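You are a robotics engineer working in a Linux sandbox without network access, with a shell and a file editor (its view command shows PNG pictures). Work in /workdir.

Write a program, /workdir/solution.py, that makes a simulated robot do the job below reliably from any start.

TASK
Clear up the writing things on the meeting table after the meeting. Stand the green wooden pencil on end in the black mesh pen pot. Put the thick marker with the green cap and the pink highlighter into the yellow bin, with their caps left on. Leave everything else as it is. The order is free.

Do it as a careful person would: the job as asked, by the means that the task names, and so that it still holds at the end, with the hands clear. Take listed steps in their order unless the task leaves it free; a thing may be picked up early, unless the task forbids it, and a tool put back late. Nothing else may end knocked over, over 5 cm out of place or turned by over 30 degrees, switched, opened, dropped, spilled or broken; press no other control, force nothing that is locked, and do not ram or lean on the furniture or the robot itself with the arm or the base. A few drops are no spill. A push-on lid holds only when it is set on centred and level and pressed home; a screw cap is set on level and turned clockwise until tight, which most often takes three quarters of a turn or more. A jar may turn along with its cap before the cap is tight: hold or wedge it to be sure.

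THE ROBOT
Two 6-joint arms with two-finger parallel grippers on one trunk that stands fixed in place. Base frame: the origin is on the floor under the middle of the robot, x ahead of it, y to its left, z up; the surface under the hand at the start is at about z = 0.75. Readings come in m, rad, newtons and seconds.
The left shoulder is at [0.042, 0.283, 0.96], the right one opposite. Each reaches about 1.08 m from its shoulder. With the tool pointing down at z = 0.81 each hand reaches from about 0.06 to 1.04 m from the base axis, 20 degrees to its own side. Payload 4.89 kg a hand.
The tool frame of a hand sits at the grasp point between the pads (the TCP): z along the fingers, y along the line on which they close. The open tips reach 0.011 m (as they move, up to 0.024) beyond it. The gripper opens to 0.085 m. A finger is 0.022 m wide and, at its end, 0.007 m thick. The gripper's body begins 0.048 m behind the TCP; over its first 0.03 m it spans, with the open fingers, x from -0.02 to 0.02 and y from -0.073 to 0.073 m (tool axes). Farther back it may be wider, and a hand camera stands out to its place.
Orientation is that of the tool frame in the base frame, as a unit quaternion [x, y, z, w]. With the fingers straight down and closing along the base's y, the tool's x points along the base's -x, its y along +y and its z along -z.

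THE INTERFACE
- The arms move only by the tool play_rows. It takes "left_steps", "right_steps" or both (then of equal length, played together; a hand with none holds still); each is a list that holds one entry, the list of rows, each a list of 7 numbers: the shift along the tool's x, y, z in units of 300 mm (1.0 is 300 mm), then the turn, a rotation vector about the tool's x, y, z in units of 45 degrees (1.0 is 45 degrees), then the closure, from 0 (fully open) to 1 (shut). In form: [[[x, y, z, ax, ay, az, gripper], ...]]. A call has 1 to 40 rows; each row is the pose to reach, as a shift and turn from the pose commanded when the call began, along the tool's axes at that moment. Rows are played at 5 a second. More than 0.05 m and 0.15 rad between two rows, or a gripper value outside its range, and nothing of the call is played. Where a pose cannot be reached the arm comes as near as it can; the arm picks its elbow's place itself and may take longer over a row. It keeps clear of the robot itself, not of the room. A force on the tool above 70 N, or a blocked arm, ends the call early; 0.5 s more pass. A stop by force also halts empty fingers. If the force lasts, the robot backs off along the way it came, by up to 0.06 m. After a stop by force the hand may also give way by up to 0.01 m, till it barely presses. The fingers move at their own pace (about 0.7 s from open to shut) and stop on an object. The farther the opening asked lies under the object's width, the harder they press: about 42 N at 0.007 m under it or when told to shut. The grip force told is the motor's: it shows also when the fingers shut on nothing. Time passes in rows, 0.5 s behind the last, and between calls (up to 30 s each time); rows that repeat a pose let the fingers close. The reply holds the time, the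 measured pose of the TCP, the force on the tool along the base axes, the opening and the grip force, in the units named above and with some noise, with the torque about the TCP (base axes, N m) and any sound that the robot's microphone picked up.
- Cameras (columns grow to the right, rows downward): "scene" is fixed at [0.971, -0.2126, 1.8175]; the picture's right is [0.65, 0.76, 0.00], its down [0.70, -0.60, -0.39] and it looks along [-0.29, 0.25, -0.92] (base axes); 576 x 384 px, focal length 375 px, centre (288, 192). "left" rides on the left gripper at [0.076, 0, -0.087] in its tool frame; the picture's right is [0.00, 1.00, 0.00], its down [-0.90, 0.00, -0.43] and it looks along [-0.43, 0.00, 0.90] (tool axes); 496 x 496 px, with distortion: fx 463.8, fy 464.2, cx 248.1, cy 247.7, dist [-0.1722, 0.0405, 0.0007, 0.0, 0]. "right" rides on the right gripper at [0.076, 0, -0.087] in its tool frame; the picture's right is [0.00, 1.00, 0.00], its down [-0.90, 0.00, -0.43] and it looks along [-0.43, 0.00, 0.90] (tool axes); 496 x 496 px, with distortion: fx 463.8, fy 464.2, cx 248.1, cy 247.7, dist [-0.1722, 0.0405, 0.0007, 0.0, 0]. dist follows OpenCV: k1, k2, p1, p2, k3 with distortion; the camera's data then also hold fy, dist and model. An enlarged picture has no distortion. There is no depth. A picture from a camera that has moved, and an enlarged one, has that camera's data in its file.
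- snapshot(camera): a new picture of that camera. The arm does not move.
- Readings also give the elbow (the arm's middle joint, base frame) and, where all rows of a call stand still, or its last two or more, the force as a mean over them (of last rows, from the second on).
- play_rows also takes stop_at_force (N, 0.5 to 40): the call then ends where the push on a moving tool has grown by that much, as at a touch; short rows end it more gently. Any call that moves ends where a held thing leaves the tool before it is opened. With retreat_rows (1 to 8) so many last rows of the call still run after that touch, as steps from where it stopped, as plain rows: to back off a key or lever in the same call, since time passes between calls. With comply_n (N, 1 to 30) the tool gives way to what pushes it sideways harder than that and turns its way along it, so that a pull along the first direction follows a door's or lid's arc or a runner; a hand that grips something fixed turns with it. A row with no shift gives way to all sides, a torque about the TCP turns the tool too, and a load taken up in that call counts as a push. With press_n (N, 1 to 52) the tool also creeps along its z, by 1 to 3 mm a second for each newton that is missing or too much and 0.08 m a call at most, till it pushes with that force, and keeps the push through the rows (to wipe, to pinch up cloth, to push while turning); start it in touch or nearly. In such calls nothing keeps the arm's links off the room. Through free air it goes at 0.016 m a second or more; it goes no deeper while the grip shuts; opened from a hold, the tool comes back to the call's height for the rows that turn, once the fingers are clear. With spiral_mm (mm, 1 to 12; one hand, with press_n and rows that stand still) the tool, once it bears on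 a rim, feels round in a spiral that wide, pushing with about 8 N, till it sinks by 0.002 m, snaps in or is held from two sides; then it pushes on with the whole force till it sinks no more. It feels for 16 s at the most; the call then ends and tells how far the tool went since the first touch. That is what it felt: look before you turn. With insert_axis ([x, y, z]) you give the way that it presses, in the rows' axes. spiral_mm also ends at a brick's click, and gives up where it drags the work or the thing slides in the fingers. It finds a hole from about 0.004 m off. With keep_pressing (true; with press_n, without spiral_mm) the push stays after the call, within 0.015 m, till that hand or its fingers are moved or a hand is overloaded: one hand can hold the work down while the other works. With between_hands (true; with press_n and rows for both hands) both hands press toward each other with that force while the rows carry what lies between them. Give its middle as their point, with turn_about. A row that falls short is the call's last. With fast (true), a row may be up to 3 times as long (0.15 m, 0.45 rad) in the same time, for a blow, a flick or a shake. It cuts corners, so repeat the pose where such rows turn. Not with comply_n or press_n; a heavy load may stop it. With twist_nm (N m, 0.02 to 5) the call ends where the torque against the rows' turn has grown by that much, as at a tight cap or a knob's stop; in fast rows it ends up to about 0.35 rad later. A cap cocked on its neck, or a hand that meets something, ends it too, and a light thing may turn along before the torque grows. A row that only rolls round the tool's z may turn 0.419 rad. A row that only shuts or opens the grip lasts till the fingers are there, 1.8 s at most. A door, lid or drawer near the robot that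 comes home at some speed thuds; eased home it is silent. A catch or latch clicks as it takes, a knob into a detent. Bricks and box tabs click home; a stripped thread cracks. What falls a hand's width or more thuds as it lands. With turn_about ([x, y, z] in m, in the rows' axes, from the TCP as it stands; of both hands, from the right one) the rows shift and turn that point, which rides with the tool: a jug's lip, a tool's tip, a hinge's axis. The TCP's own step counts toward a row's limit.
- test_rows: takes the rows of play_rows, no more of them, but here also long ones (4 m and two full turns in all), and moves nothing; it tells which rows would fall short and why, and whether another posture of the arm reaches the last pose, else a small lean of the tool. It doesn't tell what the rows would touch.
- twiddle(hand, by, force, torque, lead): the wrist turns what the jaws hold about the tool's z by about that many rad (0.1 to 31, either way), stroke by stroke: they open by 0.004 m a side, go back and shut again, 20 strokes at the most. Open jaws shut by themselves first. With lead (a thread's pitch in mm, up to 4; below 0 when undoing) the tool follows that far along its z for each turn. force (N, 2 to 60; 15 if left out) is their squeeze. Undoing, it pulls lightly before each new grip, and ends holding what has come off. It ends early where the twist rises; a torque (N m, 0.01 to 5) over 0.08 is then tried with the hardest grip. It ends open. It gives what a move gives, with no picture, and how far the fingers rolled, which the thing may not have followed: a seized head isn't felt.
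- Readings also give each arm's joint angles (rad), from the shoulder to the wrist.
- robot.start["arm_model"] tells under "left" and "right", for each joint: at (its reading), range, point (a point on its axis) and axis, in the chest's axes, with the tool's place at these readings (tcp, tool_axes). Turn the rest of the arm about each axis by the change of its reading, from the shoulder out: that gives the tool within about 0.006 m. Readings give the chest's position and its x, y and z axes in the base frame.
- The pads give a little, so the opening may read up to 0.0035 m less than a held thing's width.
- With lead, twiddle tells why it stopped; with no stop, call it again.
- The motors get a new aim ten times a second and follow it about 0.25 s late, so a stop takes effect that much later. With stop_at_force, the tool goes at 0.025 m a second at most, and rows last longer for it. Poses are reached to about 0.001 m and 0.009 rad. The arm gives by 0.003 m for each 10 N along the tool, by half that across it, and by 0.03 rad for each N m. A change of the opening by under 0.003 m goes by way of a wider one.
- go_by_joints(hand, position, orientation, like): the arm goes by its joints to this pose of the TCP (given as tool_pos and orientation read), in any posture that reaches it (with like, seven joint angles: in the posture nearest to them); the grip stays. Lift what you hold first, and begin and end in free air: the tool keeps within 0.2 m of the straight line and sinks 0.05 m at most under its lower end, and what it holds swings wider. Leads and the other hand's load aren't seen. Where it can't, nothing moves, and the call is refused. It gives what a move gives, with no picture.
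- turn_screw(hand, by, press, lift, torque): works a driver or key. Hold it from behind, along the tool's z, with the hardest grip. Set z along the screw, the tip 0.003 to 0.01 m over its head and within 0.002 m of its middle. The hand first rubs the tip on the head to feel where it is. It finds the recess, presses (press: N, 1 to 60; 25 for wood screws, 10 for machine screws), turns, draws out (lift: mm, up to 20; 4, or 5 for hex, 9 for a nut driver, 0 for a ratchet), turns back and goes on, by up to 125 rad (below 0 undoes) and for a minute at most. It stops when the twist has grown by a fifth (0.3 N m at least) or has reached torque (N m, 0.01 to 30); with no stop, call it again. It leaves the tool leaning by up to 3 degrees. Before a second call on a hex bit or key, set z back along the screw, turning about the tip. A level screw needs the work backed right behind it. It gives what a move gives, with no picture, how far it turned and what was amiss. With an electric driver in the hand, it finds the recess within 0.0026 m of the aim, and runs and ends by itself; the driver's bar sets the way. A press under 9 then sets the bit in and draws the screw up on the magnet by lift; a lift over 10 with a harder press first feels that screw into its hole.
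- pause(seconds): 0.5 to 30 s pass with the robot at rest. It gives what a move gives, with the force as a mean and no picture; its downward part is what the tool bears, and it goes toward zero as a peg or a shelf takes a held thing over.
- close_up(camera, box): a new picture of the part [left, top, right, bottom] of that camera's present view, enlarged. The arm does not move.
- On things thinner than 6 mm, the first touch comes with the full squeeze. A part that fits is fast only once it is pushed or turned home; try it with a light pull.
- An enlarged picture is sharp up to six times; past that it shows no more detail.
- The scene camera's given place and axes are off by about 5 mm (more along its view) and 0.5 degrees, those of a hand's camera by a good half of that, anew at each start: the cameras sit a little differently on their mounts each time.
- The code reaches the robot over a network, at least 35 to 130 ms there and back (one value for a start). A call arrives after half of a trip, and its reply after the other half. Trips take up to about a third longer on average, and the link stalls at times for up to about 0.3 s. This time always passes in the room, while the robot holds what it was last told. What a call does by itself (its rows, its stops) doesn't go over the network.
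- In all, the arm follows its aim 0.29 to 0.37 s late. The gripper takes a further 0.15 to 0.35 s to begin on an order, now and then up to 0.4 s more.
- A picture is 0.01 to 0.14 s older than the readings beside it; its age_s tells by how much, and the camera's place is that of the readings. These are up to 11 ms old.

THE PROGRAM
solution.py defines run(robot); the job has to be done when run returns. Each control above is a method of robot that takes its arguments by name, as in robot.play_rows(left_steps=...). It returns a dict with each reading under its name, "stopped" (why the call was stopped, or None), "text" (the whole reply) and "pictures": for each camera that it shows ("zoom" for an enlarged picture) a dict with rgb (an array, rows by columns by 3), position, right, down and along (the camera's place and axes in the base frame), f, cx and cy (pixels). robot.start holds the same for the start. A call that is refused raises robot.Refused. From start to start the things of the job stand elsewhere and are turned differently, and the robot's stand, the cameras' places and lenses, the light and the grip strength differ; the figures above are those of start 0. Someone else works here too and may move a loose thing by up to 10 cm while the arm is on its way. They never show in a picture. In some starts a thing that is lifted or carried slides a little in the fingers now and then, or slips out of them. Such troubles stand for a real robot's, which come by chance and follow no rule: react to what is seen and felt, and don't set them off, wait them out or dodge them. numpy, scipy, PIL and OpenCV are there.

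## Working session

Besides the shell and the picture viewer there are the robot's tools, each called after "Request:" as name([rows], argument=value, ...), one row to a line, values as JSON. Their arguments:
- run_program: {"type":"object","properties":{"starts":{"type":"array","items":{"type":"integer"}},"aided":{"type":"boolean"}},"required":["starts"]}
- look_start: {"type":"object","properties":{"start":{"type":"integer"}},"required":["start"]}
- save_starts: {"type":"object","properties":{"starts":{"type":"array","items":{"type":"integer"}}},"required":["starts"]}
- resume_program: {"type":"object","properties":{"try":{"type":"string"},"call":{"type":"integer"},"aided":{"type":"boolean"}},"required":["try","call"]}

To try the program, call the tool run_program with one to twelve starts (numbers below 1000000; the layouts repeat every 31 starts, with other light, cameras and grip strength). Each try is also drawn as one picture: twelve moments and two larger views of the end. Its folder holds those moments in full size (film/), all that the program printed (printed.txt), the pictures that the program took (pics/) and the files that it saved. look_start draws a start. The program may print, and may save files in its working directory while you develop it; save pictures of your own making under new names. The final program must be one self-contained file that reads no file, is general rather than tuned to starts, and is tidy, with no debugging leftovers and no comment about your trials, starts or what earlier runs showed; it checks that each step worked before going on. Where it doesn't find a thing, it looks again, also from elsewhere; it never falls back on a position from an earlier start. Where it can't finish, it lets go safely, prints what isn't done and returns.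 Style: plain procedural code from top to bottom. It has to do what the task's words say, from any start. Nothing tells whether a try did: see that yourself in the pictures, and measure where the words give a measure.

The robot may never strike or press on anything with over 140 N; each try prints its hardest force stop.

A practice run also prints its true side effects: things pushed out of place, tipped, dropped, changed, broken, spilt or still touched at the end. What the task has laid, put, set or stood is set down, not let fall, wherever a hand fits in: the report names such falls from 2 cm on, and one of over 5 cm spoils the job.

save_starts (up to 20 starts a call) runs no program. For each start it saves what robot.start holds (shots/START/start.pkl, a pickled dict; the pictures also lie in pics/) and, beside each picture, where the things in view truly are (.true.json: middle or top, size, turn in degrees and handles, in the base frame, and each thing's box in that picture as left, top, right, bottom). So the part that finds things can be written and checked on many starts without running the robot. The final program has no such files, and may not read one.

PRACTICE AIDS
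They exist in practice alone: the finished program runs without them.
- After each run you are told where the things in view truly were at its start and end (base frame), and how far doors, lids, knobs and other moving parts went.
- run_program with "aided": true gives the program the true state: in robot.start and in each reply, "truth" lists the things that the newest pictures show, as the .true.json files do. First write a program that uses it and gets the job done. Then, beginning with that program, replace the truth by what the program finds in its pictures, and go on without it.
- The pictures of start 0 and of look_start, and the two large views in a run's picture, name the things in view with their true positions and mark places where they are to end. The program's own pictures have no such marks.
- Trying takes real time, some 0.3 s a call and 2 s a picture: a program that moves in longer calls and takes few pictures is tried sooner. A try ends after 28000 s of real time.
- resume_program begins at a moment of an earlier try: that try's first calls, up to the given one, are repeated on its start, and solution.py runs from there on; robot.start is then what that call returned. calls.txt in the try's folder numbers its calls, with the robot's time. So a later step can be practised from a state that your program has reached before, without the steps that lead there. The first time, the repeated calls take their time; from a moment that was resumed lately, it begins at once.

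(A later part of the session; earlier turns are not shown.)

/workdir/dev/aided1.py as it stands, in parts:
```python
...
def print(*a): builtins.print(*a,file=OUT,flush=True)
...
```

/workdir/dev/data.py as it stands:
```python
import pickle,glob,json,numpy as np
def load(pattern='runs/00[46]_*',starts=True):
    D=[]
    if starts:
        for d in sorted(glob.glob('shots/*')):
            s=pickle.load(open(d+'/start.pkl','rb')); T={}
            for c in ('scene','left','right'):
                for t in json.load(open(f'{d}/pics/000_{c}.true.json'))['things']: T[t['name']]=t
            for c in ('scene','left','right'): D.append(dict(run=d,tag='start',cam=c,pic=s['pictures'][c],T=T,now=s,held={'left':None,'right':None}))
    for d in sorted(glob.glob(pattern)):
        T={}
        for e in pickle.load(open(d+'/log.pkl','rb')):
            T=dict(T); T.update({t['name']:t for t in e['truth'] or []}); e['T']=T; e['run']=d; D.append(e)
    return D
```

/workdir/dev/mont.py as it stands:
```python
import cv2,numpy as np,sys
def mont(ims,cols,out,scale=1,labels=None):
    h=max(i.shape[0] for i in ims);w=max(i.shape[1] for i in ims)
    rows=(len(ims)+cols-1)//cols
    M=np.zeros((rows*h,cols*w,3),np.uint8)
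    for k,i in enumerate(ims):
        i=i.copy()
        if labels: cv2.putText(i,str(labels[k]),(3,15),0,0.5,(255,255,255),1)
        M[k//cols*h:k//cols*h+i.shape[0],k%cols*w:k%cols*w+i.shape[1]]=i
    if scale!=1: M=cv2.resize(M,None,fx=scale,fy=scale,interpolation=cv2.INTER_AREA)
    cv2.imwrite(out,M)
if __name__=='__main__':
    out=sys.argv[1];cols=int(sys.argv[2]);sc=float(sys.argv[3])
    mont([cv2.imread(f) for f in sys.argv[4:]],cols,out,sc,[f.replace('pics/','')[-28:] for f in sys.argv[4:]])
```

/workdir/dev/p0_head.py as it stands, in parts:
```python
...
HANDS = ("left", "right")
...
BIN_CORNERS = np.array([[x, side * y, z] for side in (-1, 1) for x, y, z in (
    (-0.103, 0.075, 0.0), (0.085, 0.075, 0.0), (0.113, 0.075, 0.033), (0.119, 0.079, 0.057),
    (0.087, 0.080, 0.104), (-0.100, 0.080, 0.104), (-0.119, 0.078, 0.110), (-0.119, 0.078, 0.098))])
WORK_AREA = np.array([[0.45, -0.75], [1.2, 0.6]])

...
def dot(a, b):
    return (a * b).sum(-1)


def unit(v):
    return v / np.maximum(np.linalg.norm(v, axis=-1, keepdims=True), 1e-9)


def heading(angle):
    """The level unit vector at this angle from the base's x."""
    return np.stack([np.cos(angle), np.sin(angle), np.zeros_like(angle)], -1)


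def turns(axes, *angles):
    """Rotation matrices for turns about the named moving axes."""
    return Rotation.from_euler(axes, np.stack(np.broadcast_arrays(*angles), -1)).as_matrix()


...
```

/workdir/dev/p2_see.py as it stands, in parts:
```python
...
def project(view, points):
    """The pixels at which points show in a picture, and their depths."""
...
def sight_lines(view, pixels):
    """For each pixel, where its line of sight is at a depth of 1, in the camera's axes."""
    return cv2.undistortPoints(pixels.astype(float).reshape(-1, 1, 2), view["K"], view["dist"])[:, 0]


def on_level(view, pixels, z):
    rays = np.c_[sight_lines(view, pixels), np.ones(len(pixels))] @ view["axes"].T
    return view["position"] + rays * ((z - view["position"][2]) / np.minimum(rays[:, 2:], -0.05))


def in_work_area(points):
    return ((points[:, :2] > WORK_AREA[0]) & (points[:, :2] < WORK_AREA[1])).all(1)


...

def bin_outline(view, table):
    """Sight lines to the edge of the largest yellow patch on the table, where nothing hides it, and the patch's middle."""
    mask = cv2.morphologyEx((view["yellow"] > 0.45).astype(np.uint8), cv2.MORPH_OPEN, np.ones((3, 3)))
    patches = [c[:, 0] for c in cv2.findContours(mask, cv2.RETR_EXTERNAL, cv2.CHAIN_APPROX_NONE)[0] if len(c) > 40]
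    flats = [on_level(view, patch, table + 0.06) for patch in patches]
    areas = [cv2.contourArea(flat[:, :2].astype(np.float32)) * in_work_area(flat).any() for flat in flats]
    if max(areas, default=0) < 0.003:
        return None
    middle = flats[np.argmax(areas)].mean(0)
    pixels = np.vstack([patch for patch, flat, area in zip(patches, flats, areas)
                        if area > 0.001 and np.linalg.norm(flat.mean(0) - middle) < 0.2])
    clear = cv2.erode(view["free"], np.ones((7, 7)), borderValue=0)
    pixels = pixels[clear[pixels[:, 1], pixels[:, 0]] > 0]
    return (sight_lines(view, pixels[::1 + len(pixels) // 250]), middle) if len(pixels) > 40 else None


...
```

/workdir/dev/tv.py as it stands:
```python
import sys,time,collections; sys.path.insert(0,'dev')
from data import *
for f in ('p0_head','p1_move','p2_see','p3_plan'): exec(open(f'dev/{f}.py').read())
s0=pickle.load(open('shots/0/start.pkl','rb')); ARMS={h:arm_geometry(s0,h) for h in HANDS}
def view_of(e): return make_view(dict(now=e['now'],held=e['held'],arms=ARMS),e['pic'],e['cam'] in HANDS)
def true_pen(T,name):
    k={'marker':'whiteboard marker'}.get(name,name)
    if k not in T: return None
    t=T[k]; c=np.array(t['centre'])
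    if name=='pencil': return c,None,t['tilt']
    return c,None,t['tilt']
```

View /workdir/dev/m1.png

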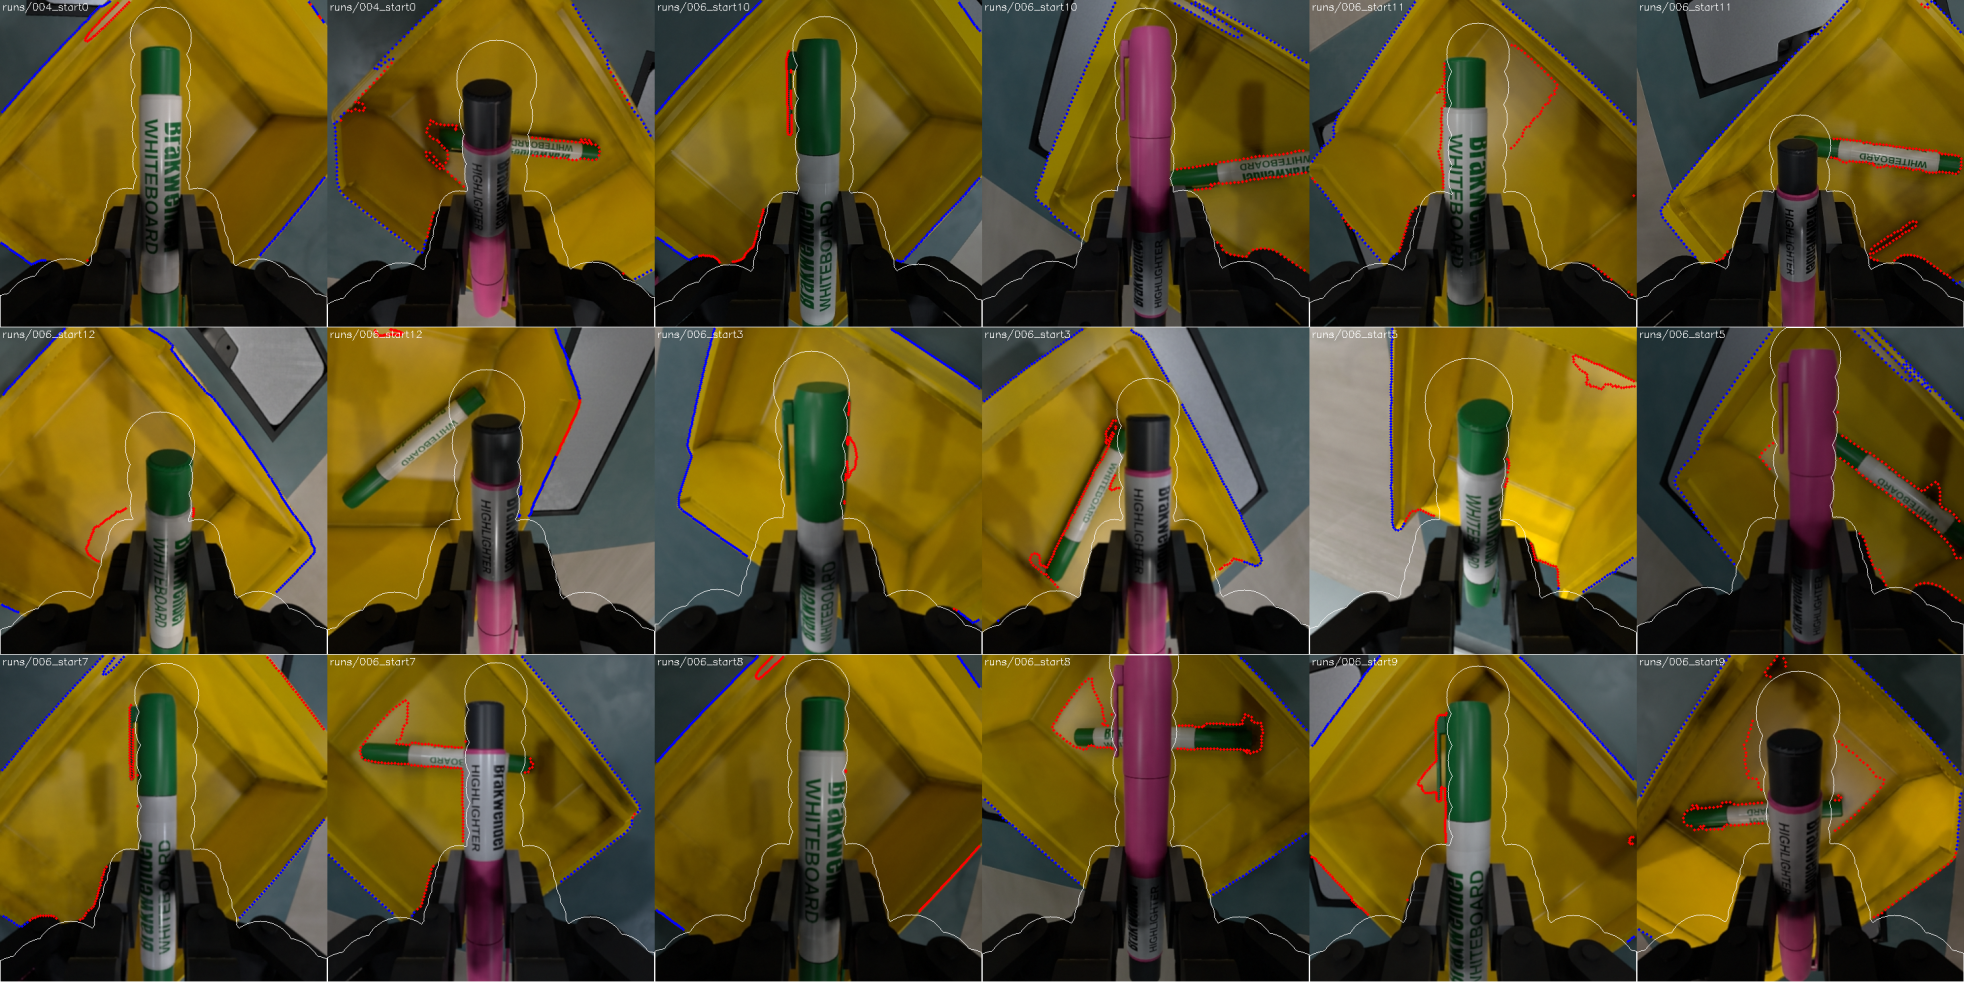

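```bash
cd /workdir && python3 - <<'E'
s=open('dev/p0_head.py').read()
old=s[s.index('    (-0.103, 0.075, 0.0), (0.085'):s.index('WORK_AREA =')]
new='''    (-0.099, 0.074, 0.0), (0.082, 0.073, 0.0), (0.114, 0.0745, 0.0325), (0.119, 0.076, 0.056),
    (0.083, 0.0814, 0.1046), (-0.098, 0.0811, 0.105), (-0.118, 0.0765, 0.110), (-0.1185, 0.077, 0.0986))])
'''
open('dev/p0_head.py','w').write(s.replace(old,new))
s=open('dev/p2_see.py').read()
s=s[:s.index('def bin_outline')]+'''def outside_hull(points, corners):
    """How far each point of a plane lies outside the convex hull of the corners; below 0 inside."""
    hull = corners[cv2.convexHull(corners.astype(np.float32), returnPoints=False)[:, 0]]
    sides = unit(np.roll(hull, -1, 0) - hull)
    normals = np.c_[sides[:, 1], -sides[:, 0]]
    return (points @ normals.T - dot(hull, normals)).max(1)


def bin_outline(view, table):
    """Sight lines to the outer edge of the largest yellow patch on the table, and the patch's middle."""
    mask = cv2.morphologyEx((view["yellow"] > 0.45).astype(np.uint8), cv2.MORPH_OPEN, np.ones((3, 3)))
    patches = [c[:, 0] for c in cv2.findContours(mask, cv2.RETR_EXTERNAL, cv2.CHAIN_APPROX_NONE)[0] if len(c) > 40]
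    flats = [on_level(view, patch, table + 0.06) for patch in patches]
    areas = [cv2.contourArea(flat[:, :2].astype(np.float32)) * in_work_area(flat).any() for flat in flats]
    if max(areas, default=0) < 0.003:
        return None
    middle = flats[np.argmax(areas)].mean(0)
    pixels = np.vstack([patch for patch, flat, area in zip(patches, flats, areas)
                        if area > 0.001 and np.linalg.norm(flat.mean(0) - middle) < 0.2])
    edge = sight_lines(view, pixels)
    clear = cv2.erode(view["free"], np.ones((9, 9)), borderValue=0)[pixels[:, 1], pixels[:, 0]] > 0
    edge = edge[clear & (outside_hull(edge, edge) * view["K"][0, 0] > -3)]
    return (edge[::1 + len(edge) // 250], middle) if len(edge) > 40 else None


def bin_misfit(view, edge, pose, table, camera_error=0.0):
    """How far, in metres, each edge point lies outside the outline that the bin has at this pose."""
    corners = BIN_CORNERS @ turns("ZYX", pose[2], 0, 0).T + [pose[0], pose[1], table]
    local = (corners - view["position"]) @ view["axes"] + camera_error
    return outside_hull(edge, local[:, :2] / np.maximum(local[:, 2:], 0.02)) * local[:, 2].mean()


def find_bin(views, table):
    """The bin's pose that fits its outline in the pictures best, and the share of the outline that fits.

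    The error of each camera's place is fitted along with it, so that the shape alone tells front from back.
    """
    outlines = [(view, *outline) for view in views if (outline := bin_outline(view, table))]
    if not outlines:
        return None, 0.0
    doubt = np.array([[0.003, 0.003, 0.005] if view["on_hand"] else [0.01, 0.01, 0.015] for view, _, _ in outlines])

    def misfits(x):
        return np.concatenate([bin_misfit(view, edge, x[:3], table, error) / (0.0015 if view["on_hand"] else 0.003)
                               for (view, edge, _), error in zip(outlines, x[3:].reshape(-1, 3) * doubt)])

    def residuals(x, width):
        m = misfits(x) / width
        return np.r_[0.5 * np.sign(m) * np.sqrt(np.log1p(m * m)), x[3:]]

    fits = []
    for yaw in np.arange(8) * np.pi / 4:
        x = np.r_[outlines[0][2][:2], yaw, np.zeros(doubt.size)]
        for width in (8, 1):
            fit = least_squares(residuals, x, args=(width,), x_scale=np.r_[0.003, 0.003, 0.03, np.ones(doubt.size)], max_nfev=20)
            x = fit.x
        fits.append(fit)
    global FITS; FITS = fits
    best = min(fits, key=lambda fit: fit.cost).x
    return best[:3], float(np.mean(np.abs(misfits(best)) < 2))
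'''
open('dev/p2_see.py','w').write(s)
E
cat > dev/tv_bin.py <<'E'
exec(open('dev/tv.py').read())
D=load(); R=collections.defaultdict(list); t0=time.time()
for e in D:
    if not any(e['tag'].startswith(k) for k in('zoom table','check bin','view bin','over bin','zoom over bin')) and (e['tag'],e['cam'])!=('start','scene'): continue
    v=view_of(e); t=e['T']['parts bin']; tp=np.array([*t['centre'][:2],np.radians(t['yaw'])])
    key=e['tag'],'hand' if e['cam'] in HANDS else e['cam']
    if 'over' in e['tag']:
        o=bin_outline(v,0.75)
        R[key].append(None if o is None else (len(o[0]),*np.round(1e3*np.percentile(bin_misfit(v,o[0],tp,0.75),[5,20,80,95])).astype(int).tolist())); continue
    pose,share=find_bin([v],0.75)
    if pose is None: R[key].append(None); continue
    d=(pose[:2]-tp[:2])@turns('ZYX',tp[2],0,0)[:2,:2]*1e3; err=(round(d[0]),round(d[1]),round(np.degrees((pose[2]-tp[2]+np.pi)%(2*np.pi)-np.pi)))
    c=sorted(f.cost for f in FITS); other=min([f.cost for f in FITS if np.cos(f.x[2]-pose[2])<0.5],default=99)
    R[key].append((round(share,2),err,round(float(other-c[0]),1)))
print(time.time()-t0)
for k,L in sorted(R.items()): print(k,L)
E
python3 dev/tv_bin.py
```

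```text
20.108099460601807
('check bin', 'hand') [(0.98, (3, 0, -1), 6.8), (1.0, (3, 2, -1), 32.9), (1.0, (1, -2, 0), 25.7), (1.0, (-2, 4, 1), 21.3), (1.0, (2, 5, 0), 10.6), (1.0, (0, 3, 0), 24.3), (1.0, (-3, 1, 0), 29.4), (1.0, (-3, 0, 0), 28.5), (1.0, (-3, -2, -1), 11.8), (1.0, (-2, -2, 0), 27.8), (1.0, (-4, 0, 0), 25.0), (1.0, (1, -3, 0), 15.3), (1.0, (3, -4, 0), 11.0), (1.0, (-2, -5, 0), 13.7), (1.0, (3, 5, -1), 14.2), (1.0, (-2, 0, -1), 4.7), (1.0, (3, -7, 0), 18.1), (1.0, (3, -8, 0), 20.9)]
('over bin', 'hand') [(188, -7, -3, 1, 1), (244, -8, -8, 3, 4), (201, -3, -2, 3, 3), (171, -3, -1, 3, 4), (175, -5, -5, 6, 7), (217, -1, -1, 4, 5), (224, -4, -3, 3, 5), (142, 2, 3, 7, 8), (232, 1, 1, 4, 5), (237, 0, 0, 4, 4), (194, -7, -7, 2, 5), (228, -2, -2, 2, 3), (232, -8, -7, 2, 2), (226, -9, -8, 3, 4), (171, -2, -1, 11, 11), (201, 0, 0, 2, 2), (185, -8, -8, 0, 12), (204, -5, -4, 8, 10)]
('over bin', 'scene') [(175, -17, -15, 6, 7), (201, -16, -13, 6, 10), (122, -6, -2, 6, 8), None, (152, -8, -6, -3, -1), (161, -5, -4, 4, 5), (200, -5, -1, 3, 4), (220, -5, -4, 2, 4), (139, -18, -15, -5, 8), (93, -18, -16, -11, 9), (184, -6, -4, 3, 5), (132, -5, -3, 4, 5), (115, -9, 3, 6, 10), (122, -11, -9, 5, 7), (210, -9, -8, 5, 8), (244, -9, -6, 6, 8), (143, -5, 0, 3, 7), (191, -7, -2, 4, 6)]
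('start', 'scene') [(1.0, (14, 6, 0), 13.5), (1.0, (-3, -2, 0), 3.8), (1.0, (4, 3, 2), 18.2), (1.0, (-3, 2, 0), 4.8), (1.0, (-1, -5, -1), 10.6), (1.0, (-4, 0, 0), 4.3), (1.0, (6, -9, 0), 9.7), (1.0, (3, 4, -1), 3.2), (1.0, (2, -3, 0), 15.4), (0.97, (-9, -1, -1), 10.1), (1.0, (-7, -2, 0), 2.9), (1.0, (2, -3, 0), 14.6), (0.99, (3, -8, 0), 3.3), (1.0, (-13, -7, -1), 11.7), (1.0, (1, 2, 0), 3.3), (0.98, (6, 0, 0), 1.5), (1.0, (-6, -2, 1), 2.4), (1.0, (-7, 5, 0), 1.3), (0.99, (1, -7, 0), 5.4), (0.99, (-4, -7, 1), 2.7)]
('view bin', 'hand') [(1.0, (0, -1, 0), 25.8), (0.98, (3, 0, -1), 7.7), (1.0, (-1, -2, 0), 30.2), (1.0, (-3, -4, 0), 30.2), (1.0, (2, 5, 0), 11.8), (1.0, (-2, 0, 0), 17.7), (1.0, (4, 2, 0), 7.4), (1.0, (-3, 1, 0), 29.4), (1.0, (-3, -1, -1), 15.8), (1.0, (-3, -2, -1), 16.2), (1.0, (-5, 0, 0), 24.7), (1.0, (5, 1, 0), 25.7), (1.0, (-3, -4, 0), 30.0), (1.0, (3, -4, 0), 9.2), (1.0, (4, -1, -1), 26.9), (1.0, (2, -1, -1), 34.8), (1.0, (4, -7, 0), 18.6), (1.0, (3, -7, 0), 17.4)]
('zoom over bin', 'zoom') [(145, -5, 2, 6, 9), None, (156, -6, -5, -2, -1), (171, -3, -2, 4, 5), (225, -4, -2, 3, 4), (230, -4, -4, 3, 4), (133, -17, -15, 5, 11), (177, -18, -15, -8, 10), (247, -3, -1, 7, 7), (202, -2, -1, 7, 8), (155, -8, -5, 6, 7), (139, -9, -8, 6, 6), (190, -9, -6, 6, 8), (216, -9, -5, 6, 8), (192, -6, 2, 5, 7), (221, -6, 0, 5, 6)]
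('zoom table', 'zoom') [(1.0, (5, 5, 1), 26.3), (1.0, (4, 6, 2), 13.3), None, (1.0, (-3, 2, 0), 9.3), (1.0, (-3, 0, 1), 1.3), (1.0, (-4, 0, 1), 6.0), (1.0, (-1, -4, 0), 15.6), (1.0, (-1, -4, 0), 13.0), (1.0, (-1, -4, 0), 13.2), (1.0, (-13, -7, -1), 16.1), (1.0, (-15, -9, 0), 0.1), (1.0, (-13, -6, -1), 12.6), (1.0, (5, 0, 0), 2.0), (1.0, (5, 0, 0), 0.8), (1.0, (9, 0, 1), 1.2), (1.0, (-6, 6, 0), 2.2), (1.0, (-6, 6, 1), 1.9), (1.0, (-6, 6, 1), 4.3), (1.0, (2, -7, 0), 7.4), (1.0, (3, -7, 0), 2.2), (1.0, (2, -7, 0), 1.3), (1.0, (-3, -6, 0), 5.5), (1.0, (-3, -5, 1), 1.0), (1.0, (-3, -5, 1), 1.0)]
```

```bash
cd /workdir && python3 - <<'E'
import pickle,json,glob,numpy as np
Z=[]
for d in sorted(glob.glob('shots/*')):
    T={t['name']:t for t in json.load(open(f'{d}/pics/000_scene.true.json'))['things']}
    s=pickle.load(open(d+'/start.pkl','rb'))
    print(d,[ (k[:6],T[k]['centre'],T[k].get('yaw')) for k in ('whiteboard marker','pencil','parts bin','pen pot') if k in T], s['chest position'])
print(T.keys()); print(s.keys())
E
cat runs/006_start8/calls.txt | head -20; cat runs/006_start8/printed.txt | head
```

```text
shots/0 [('whiteb', [0.819, 0.332, 0.759], -70.0), ('pencil', [0.7, -0.031, 0.754], -70.0), ('parts ', [0.948, 0.079, 0.805], 138.0), ('pen po', [0.706, -0.221, 0.799], 44.0)] [-0.0001, 0.0001, 0.9597]
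shots/1 [('whiteb', [0.819, 0.282, 0.759], -70.0), ('pencil', [0.7, -0.081, 0.754], -70.0), ('parts ', [0.957, 0.043, 0.805], -11.0), ('pen po', [0.8, -0.279, 0.799], -8.0)] [-0.0001, -0.0003, 0.96]
shots/10 [('whiteb', [0.819, 0.232, 0.759], -70.0), ('pencil', [0.7, -0.131, 0.754], -70.0), ('parts ', [0.936, -0.029, 0.805], 172.0), ('pen po', [0.791, -0.293, 0.799], 32.0)] [0.0, -0.0, 0.96]
shots/11 [('whiteb', [0.819, 0.282, 0.759], -70.0), ('pencil', [0.7, -0.081, 0.754], -70.0), ('parts ', [0.948, -0.028, 0.805], -62.0), ('pen po', [0.777, -0.258, 0.799], -164.0)] [0.0001, -0.0, 0.96]
shots/12 [('whiteb', [0.869, 0.332, 0.759], -70.0), ('pencil', [0.75, -0.031, 0.754], -70.0), ('parts ', [0.962, 0.024, 0.805], 88.0), ('pen po', [0.774, -0.336, 0.799], 61.0)] [-0.0002, 0.0, 0.9601]
shots/13 [('whiteb', [0.819, 0.282, 0.759], -70.0), ('pencil', [0.7, -0.081, 0.754], -70.0), ('parts ', [0.951, -0.009, 0.805], 6.0), ('pen po', [0.831, -0.323, 0.799], -12.0)] [0.0001, 0.0, 0.96]
shots/14 [('whiteb', [0.869, 0.332, 0.759], -70.0), ('pencil', [0.75, -0.031, 0.754], -70.0), ('parts ', [0.98, 0.062, 0.805], -145.0), ('pen po', [0.808, -0.174, 0.799], 79.0)] [0.0002, 0.0001, 0.9601]
shots/15 [('whiteb', [0.819, 0.282, 0.759], -70.0), ('pencil', [0.7, -0.081, 0.754], -70.0), ('parts ', [0.893, -0.128, 0.805], -104.0), ('pen po', [0.682, -0.325, 0.799], 129.0)] [0.0001, -0.0001, 0.96]
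shots/16 [('whiteb', [0.819, 0.282, 0.759], -70.0), ('pencil', [0.7, -0.081, 0.754], -70.0), ('parts ', [0.912, -0.116, 0.805], 103.0), ('pen po', [0.718, -0.294, 0.799], -47.0)] [0.0002, 0.0001, 0.9602]
shots/17 [('whiteb', [0.819, 0.232, 0.759], -70.0), ('pencil', [0.7, -0.131, 0.754], -70.0), ('parts ', [0.939, -0.081, 0.805], -8.0), ('pen po', [0.78, -0.471, 0.799], -27.0)] [-0.0, 0.0001, 0.9601]
shots/18 [('whiteb', [0.819, 0.282, 0.759], -70.0), ('pencil', [0.7, -0.081, 0.754], -70.0), ('parts ', [0.925, 0.0, 0.805], -86.0), ('pen po', [0.65, -0.309, 0.799], -79.0)] [-0.0, 0.0001, 0.9599]
shots/19 [('whiteb', [0.819, 0.232, 0.759], -70.0), ('pencil', [0.7, -0.131, 0.754], -70.0), ('parts ', [0.933, -0.069, 0.805], 37.0), ('pen po', [0.865, -0.261, 0.799], -94.0)] [0.0, 0.0001, 0.9601]
shots/2 [('whiteb', [0.819, 0.332, 0.759], -70.0), ('pencil', [0.7, -0.031, 0.754], -70.0), ('parts ', [0.956, 0.018, 0.805], 88.0), ('pen po', [0.665, -0.233, 0.799], -110.0)] [-0.0001, 0.0, 0.96]
shots/3 [('whiteb', [0.819, 0.282, 0.759], -70.0), ('pencil', [0.7, -0.081, 0.754], -70.0), ('parts ', [0.981, 0.014, 0.805], -89.0), ('pen po', [0.812, -0.047, 0.799], 75.0)] [-0.0002, 0.0, 0.96]
shots/4 [('whiteb', [0.819, 0.282, 0.759], -70.0), ('pencil', [0.7, -0.081, 0.754], -70.0), ('parts ', [0.95, 0.018, 0.805], 59.0), ('pen po', [0.662, -0.375, 0.799], 23.0)] [0.0, 0.0, 0.96]
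shots/5 [('whiteb', [0.869, 0.282, 0.759], -70.0), ('pencil', [0.75, -0.081, 0.754], -70.0), ('parts ', [1.002, -0.06, 0.805], -11.0), ('pen po', [0.888, -0.286, 0.799], 46.0)] [0.0, 0.0002, 0.9599]
shots/6 [('whiteb', [0.819, 0.232, 0.759], -70.0), ('pencil', [0.7, -0.131, 0.754], -70.0), ('parts ', [0.945, -0.047, 0.805], -148.0), ('pen po', [0.716, -0.398, 0.799], -153.0)] [-0.0001, -0.0, 0.9598]
shots/7 [('whiteb', [0.819, 0.282, 0.759], -70.0), ('pencil', [0.7, -0.081, 0.754], -70.0), ('parts ', [0.922, -0.001, 0.805], 149.0), ('pen po', [0.698, -0.398, 0.799], -45.0)] [0.0001, 0.0001, 0.96]
shots/8 [('whiteb', [0.819, 0.282, 0.759], -70.0), ('pencil', [0.7, -0.081, 0.754], -70.0), ('parts ', [0.937, 0.006, 0.805], 142.0), ('pen po', [0.859, -0.272, 0.799], -11.0)] [0.0, -0.0001, 0.96]
shots/9 [('whiteb', [0.819, 0.332, 0.759], -70.0), ('pencil', [0.7, -0.031, 0.754], -70.0), ('parts ', [0.939, 0.09, 0.805], 128.0), ('pen po', [0.701, -0.356, 0.799], 142.0)] [-0.0001, -0.0, 0.96]
dict_keys(['whiteboard marker', 'parts bin', 'pencil', 'pen pot', 'highlighter', 'highlighter cap'])
dict_keys(['stopped', 'text', 't', 'left_tool_pos', 'left_orientation', 'left_force', 'left_wrist_torque', 'left_opening', 'left_grip_force', 'left_joint angles', 'left_elbow', 'right_tool_pos', 'right_orientation', 'right_force', 'right_wrist_torque', 'right_opening', 'right_grip_force', 'right_joint angles', 'right_elbow', 'chest position', 'chest axes', 'pictures', 'arm_model'])
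1 0.1 s snapshot
2 0.1 s close_up
3 12.7 s play_rows
4 18.5 s play_rows
5 18.5 s snapshot
6 24.4 s play_rows
7 28.3 s play_rows
8 28.4 s snapshot
9 30.1 s play_rows
10 30.1 s snapshot
11 32.2 s play_rows
12 34.6 s play_rows
13 35.5 s play_rows
14 37.7 s play_rows
15 39.8 s play_rows
16 39.8 s snapshot
17 39.9 s snapshot
18 46.8 s play_rows
19 46.9 s snapshot
20 46.9 s snapshot
```

```bash
cd /workdir && cat > dev/t5.py <<'E'
exec(open('dev/tv.py').read())
from mont import mont
D=load(starts=False); ims=[];lab=[]
for tag in ('down pot','out pot'):
  for e in D:
    if e['tag']==tag and e['cam'] in HANDS and e['run'][-2:] not in('t9','12','t0'):
        v=view_of(e); tp=np.array(e['T']['pen pot']['centre'][:2])
        im=e['pic']['rgb'][...,::-1].copy()
        for z in (0.004,0.096):
            u,w,_=project(v,heading(np.linspace(0,6.28,30))*0.04+[*tp,0.75+z])
            for a,b in zip(u,w): cv2.circle(im,(int(a),int(b)),1,(0,0,255),-1)
        ims.append(im); lab.append(f"{e['run']}")
mont(ims,6,'dev/m1.png',0.66,lab)
E
python3 dev/t5.py
```

```text
(no output)
```

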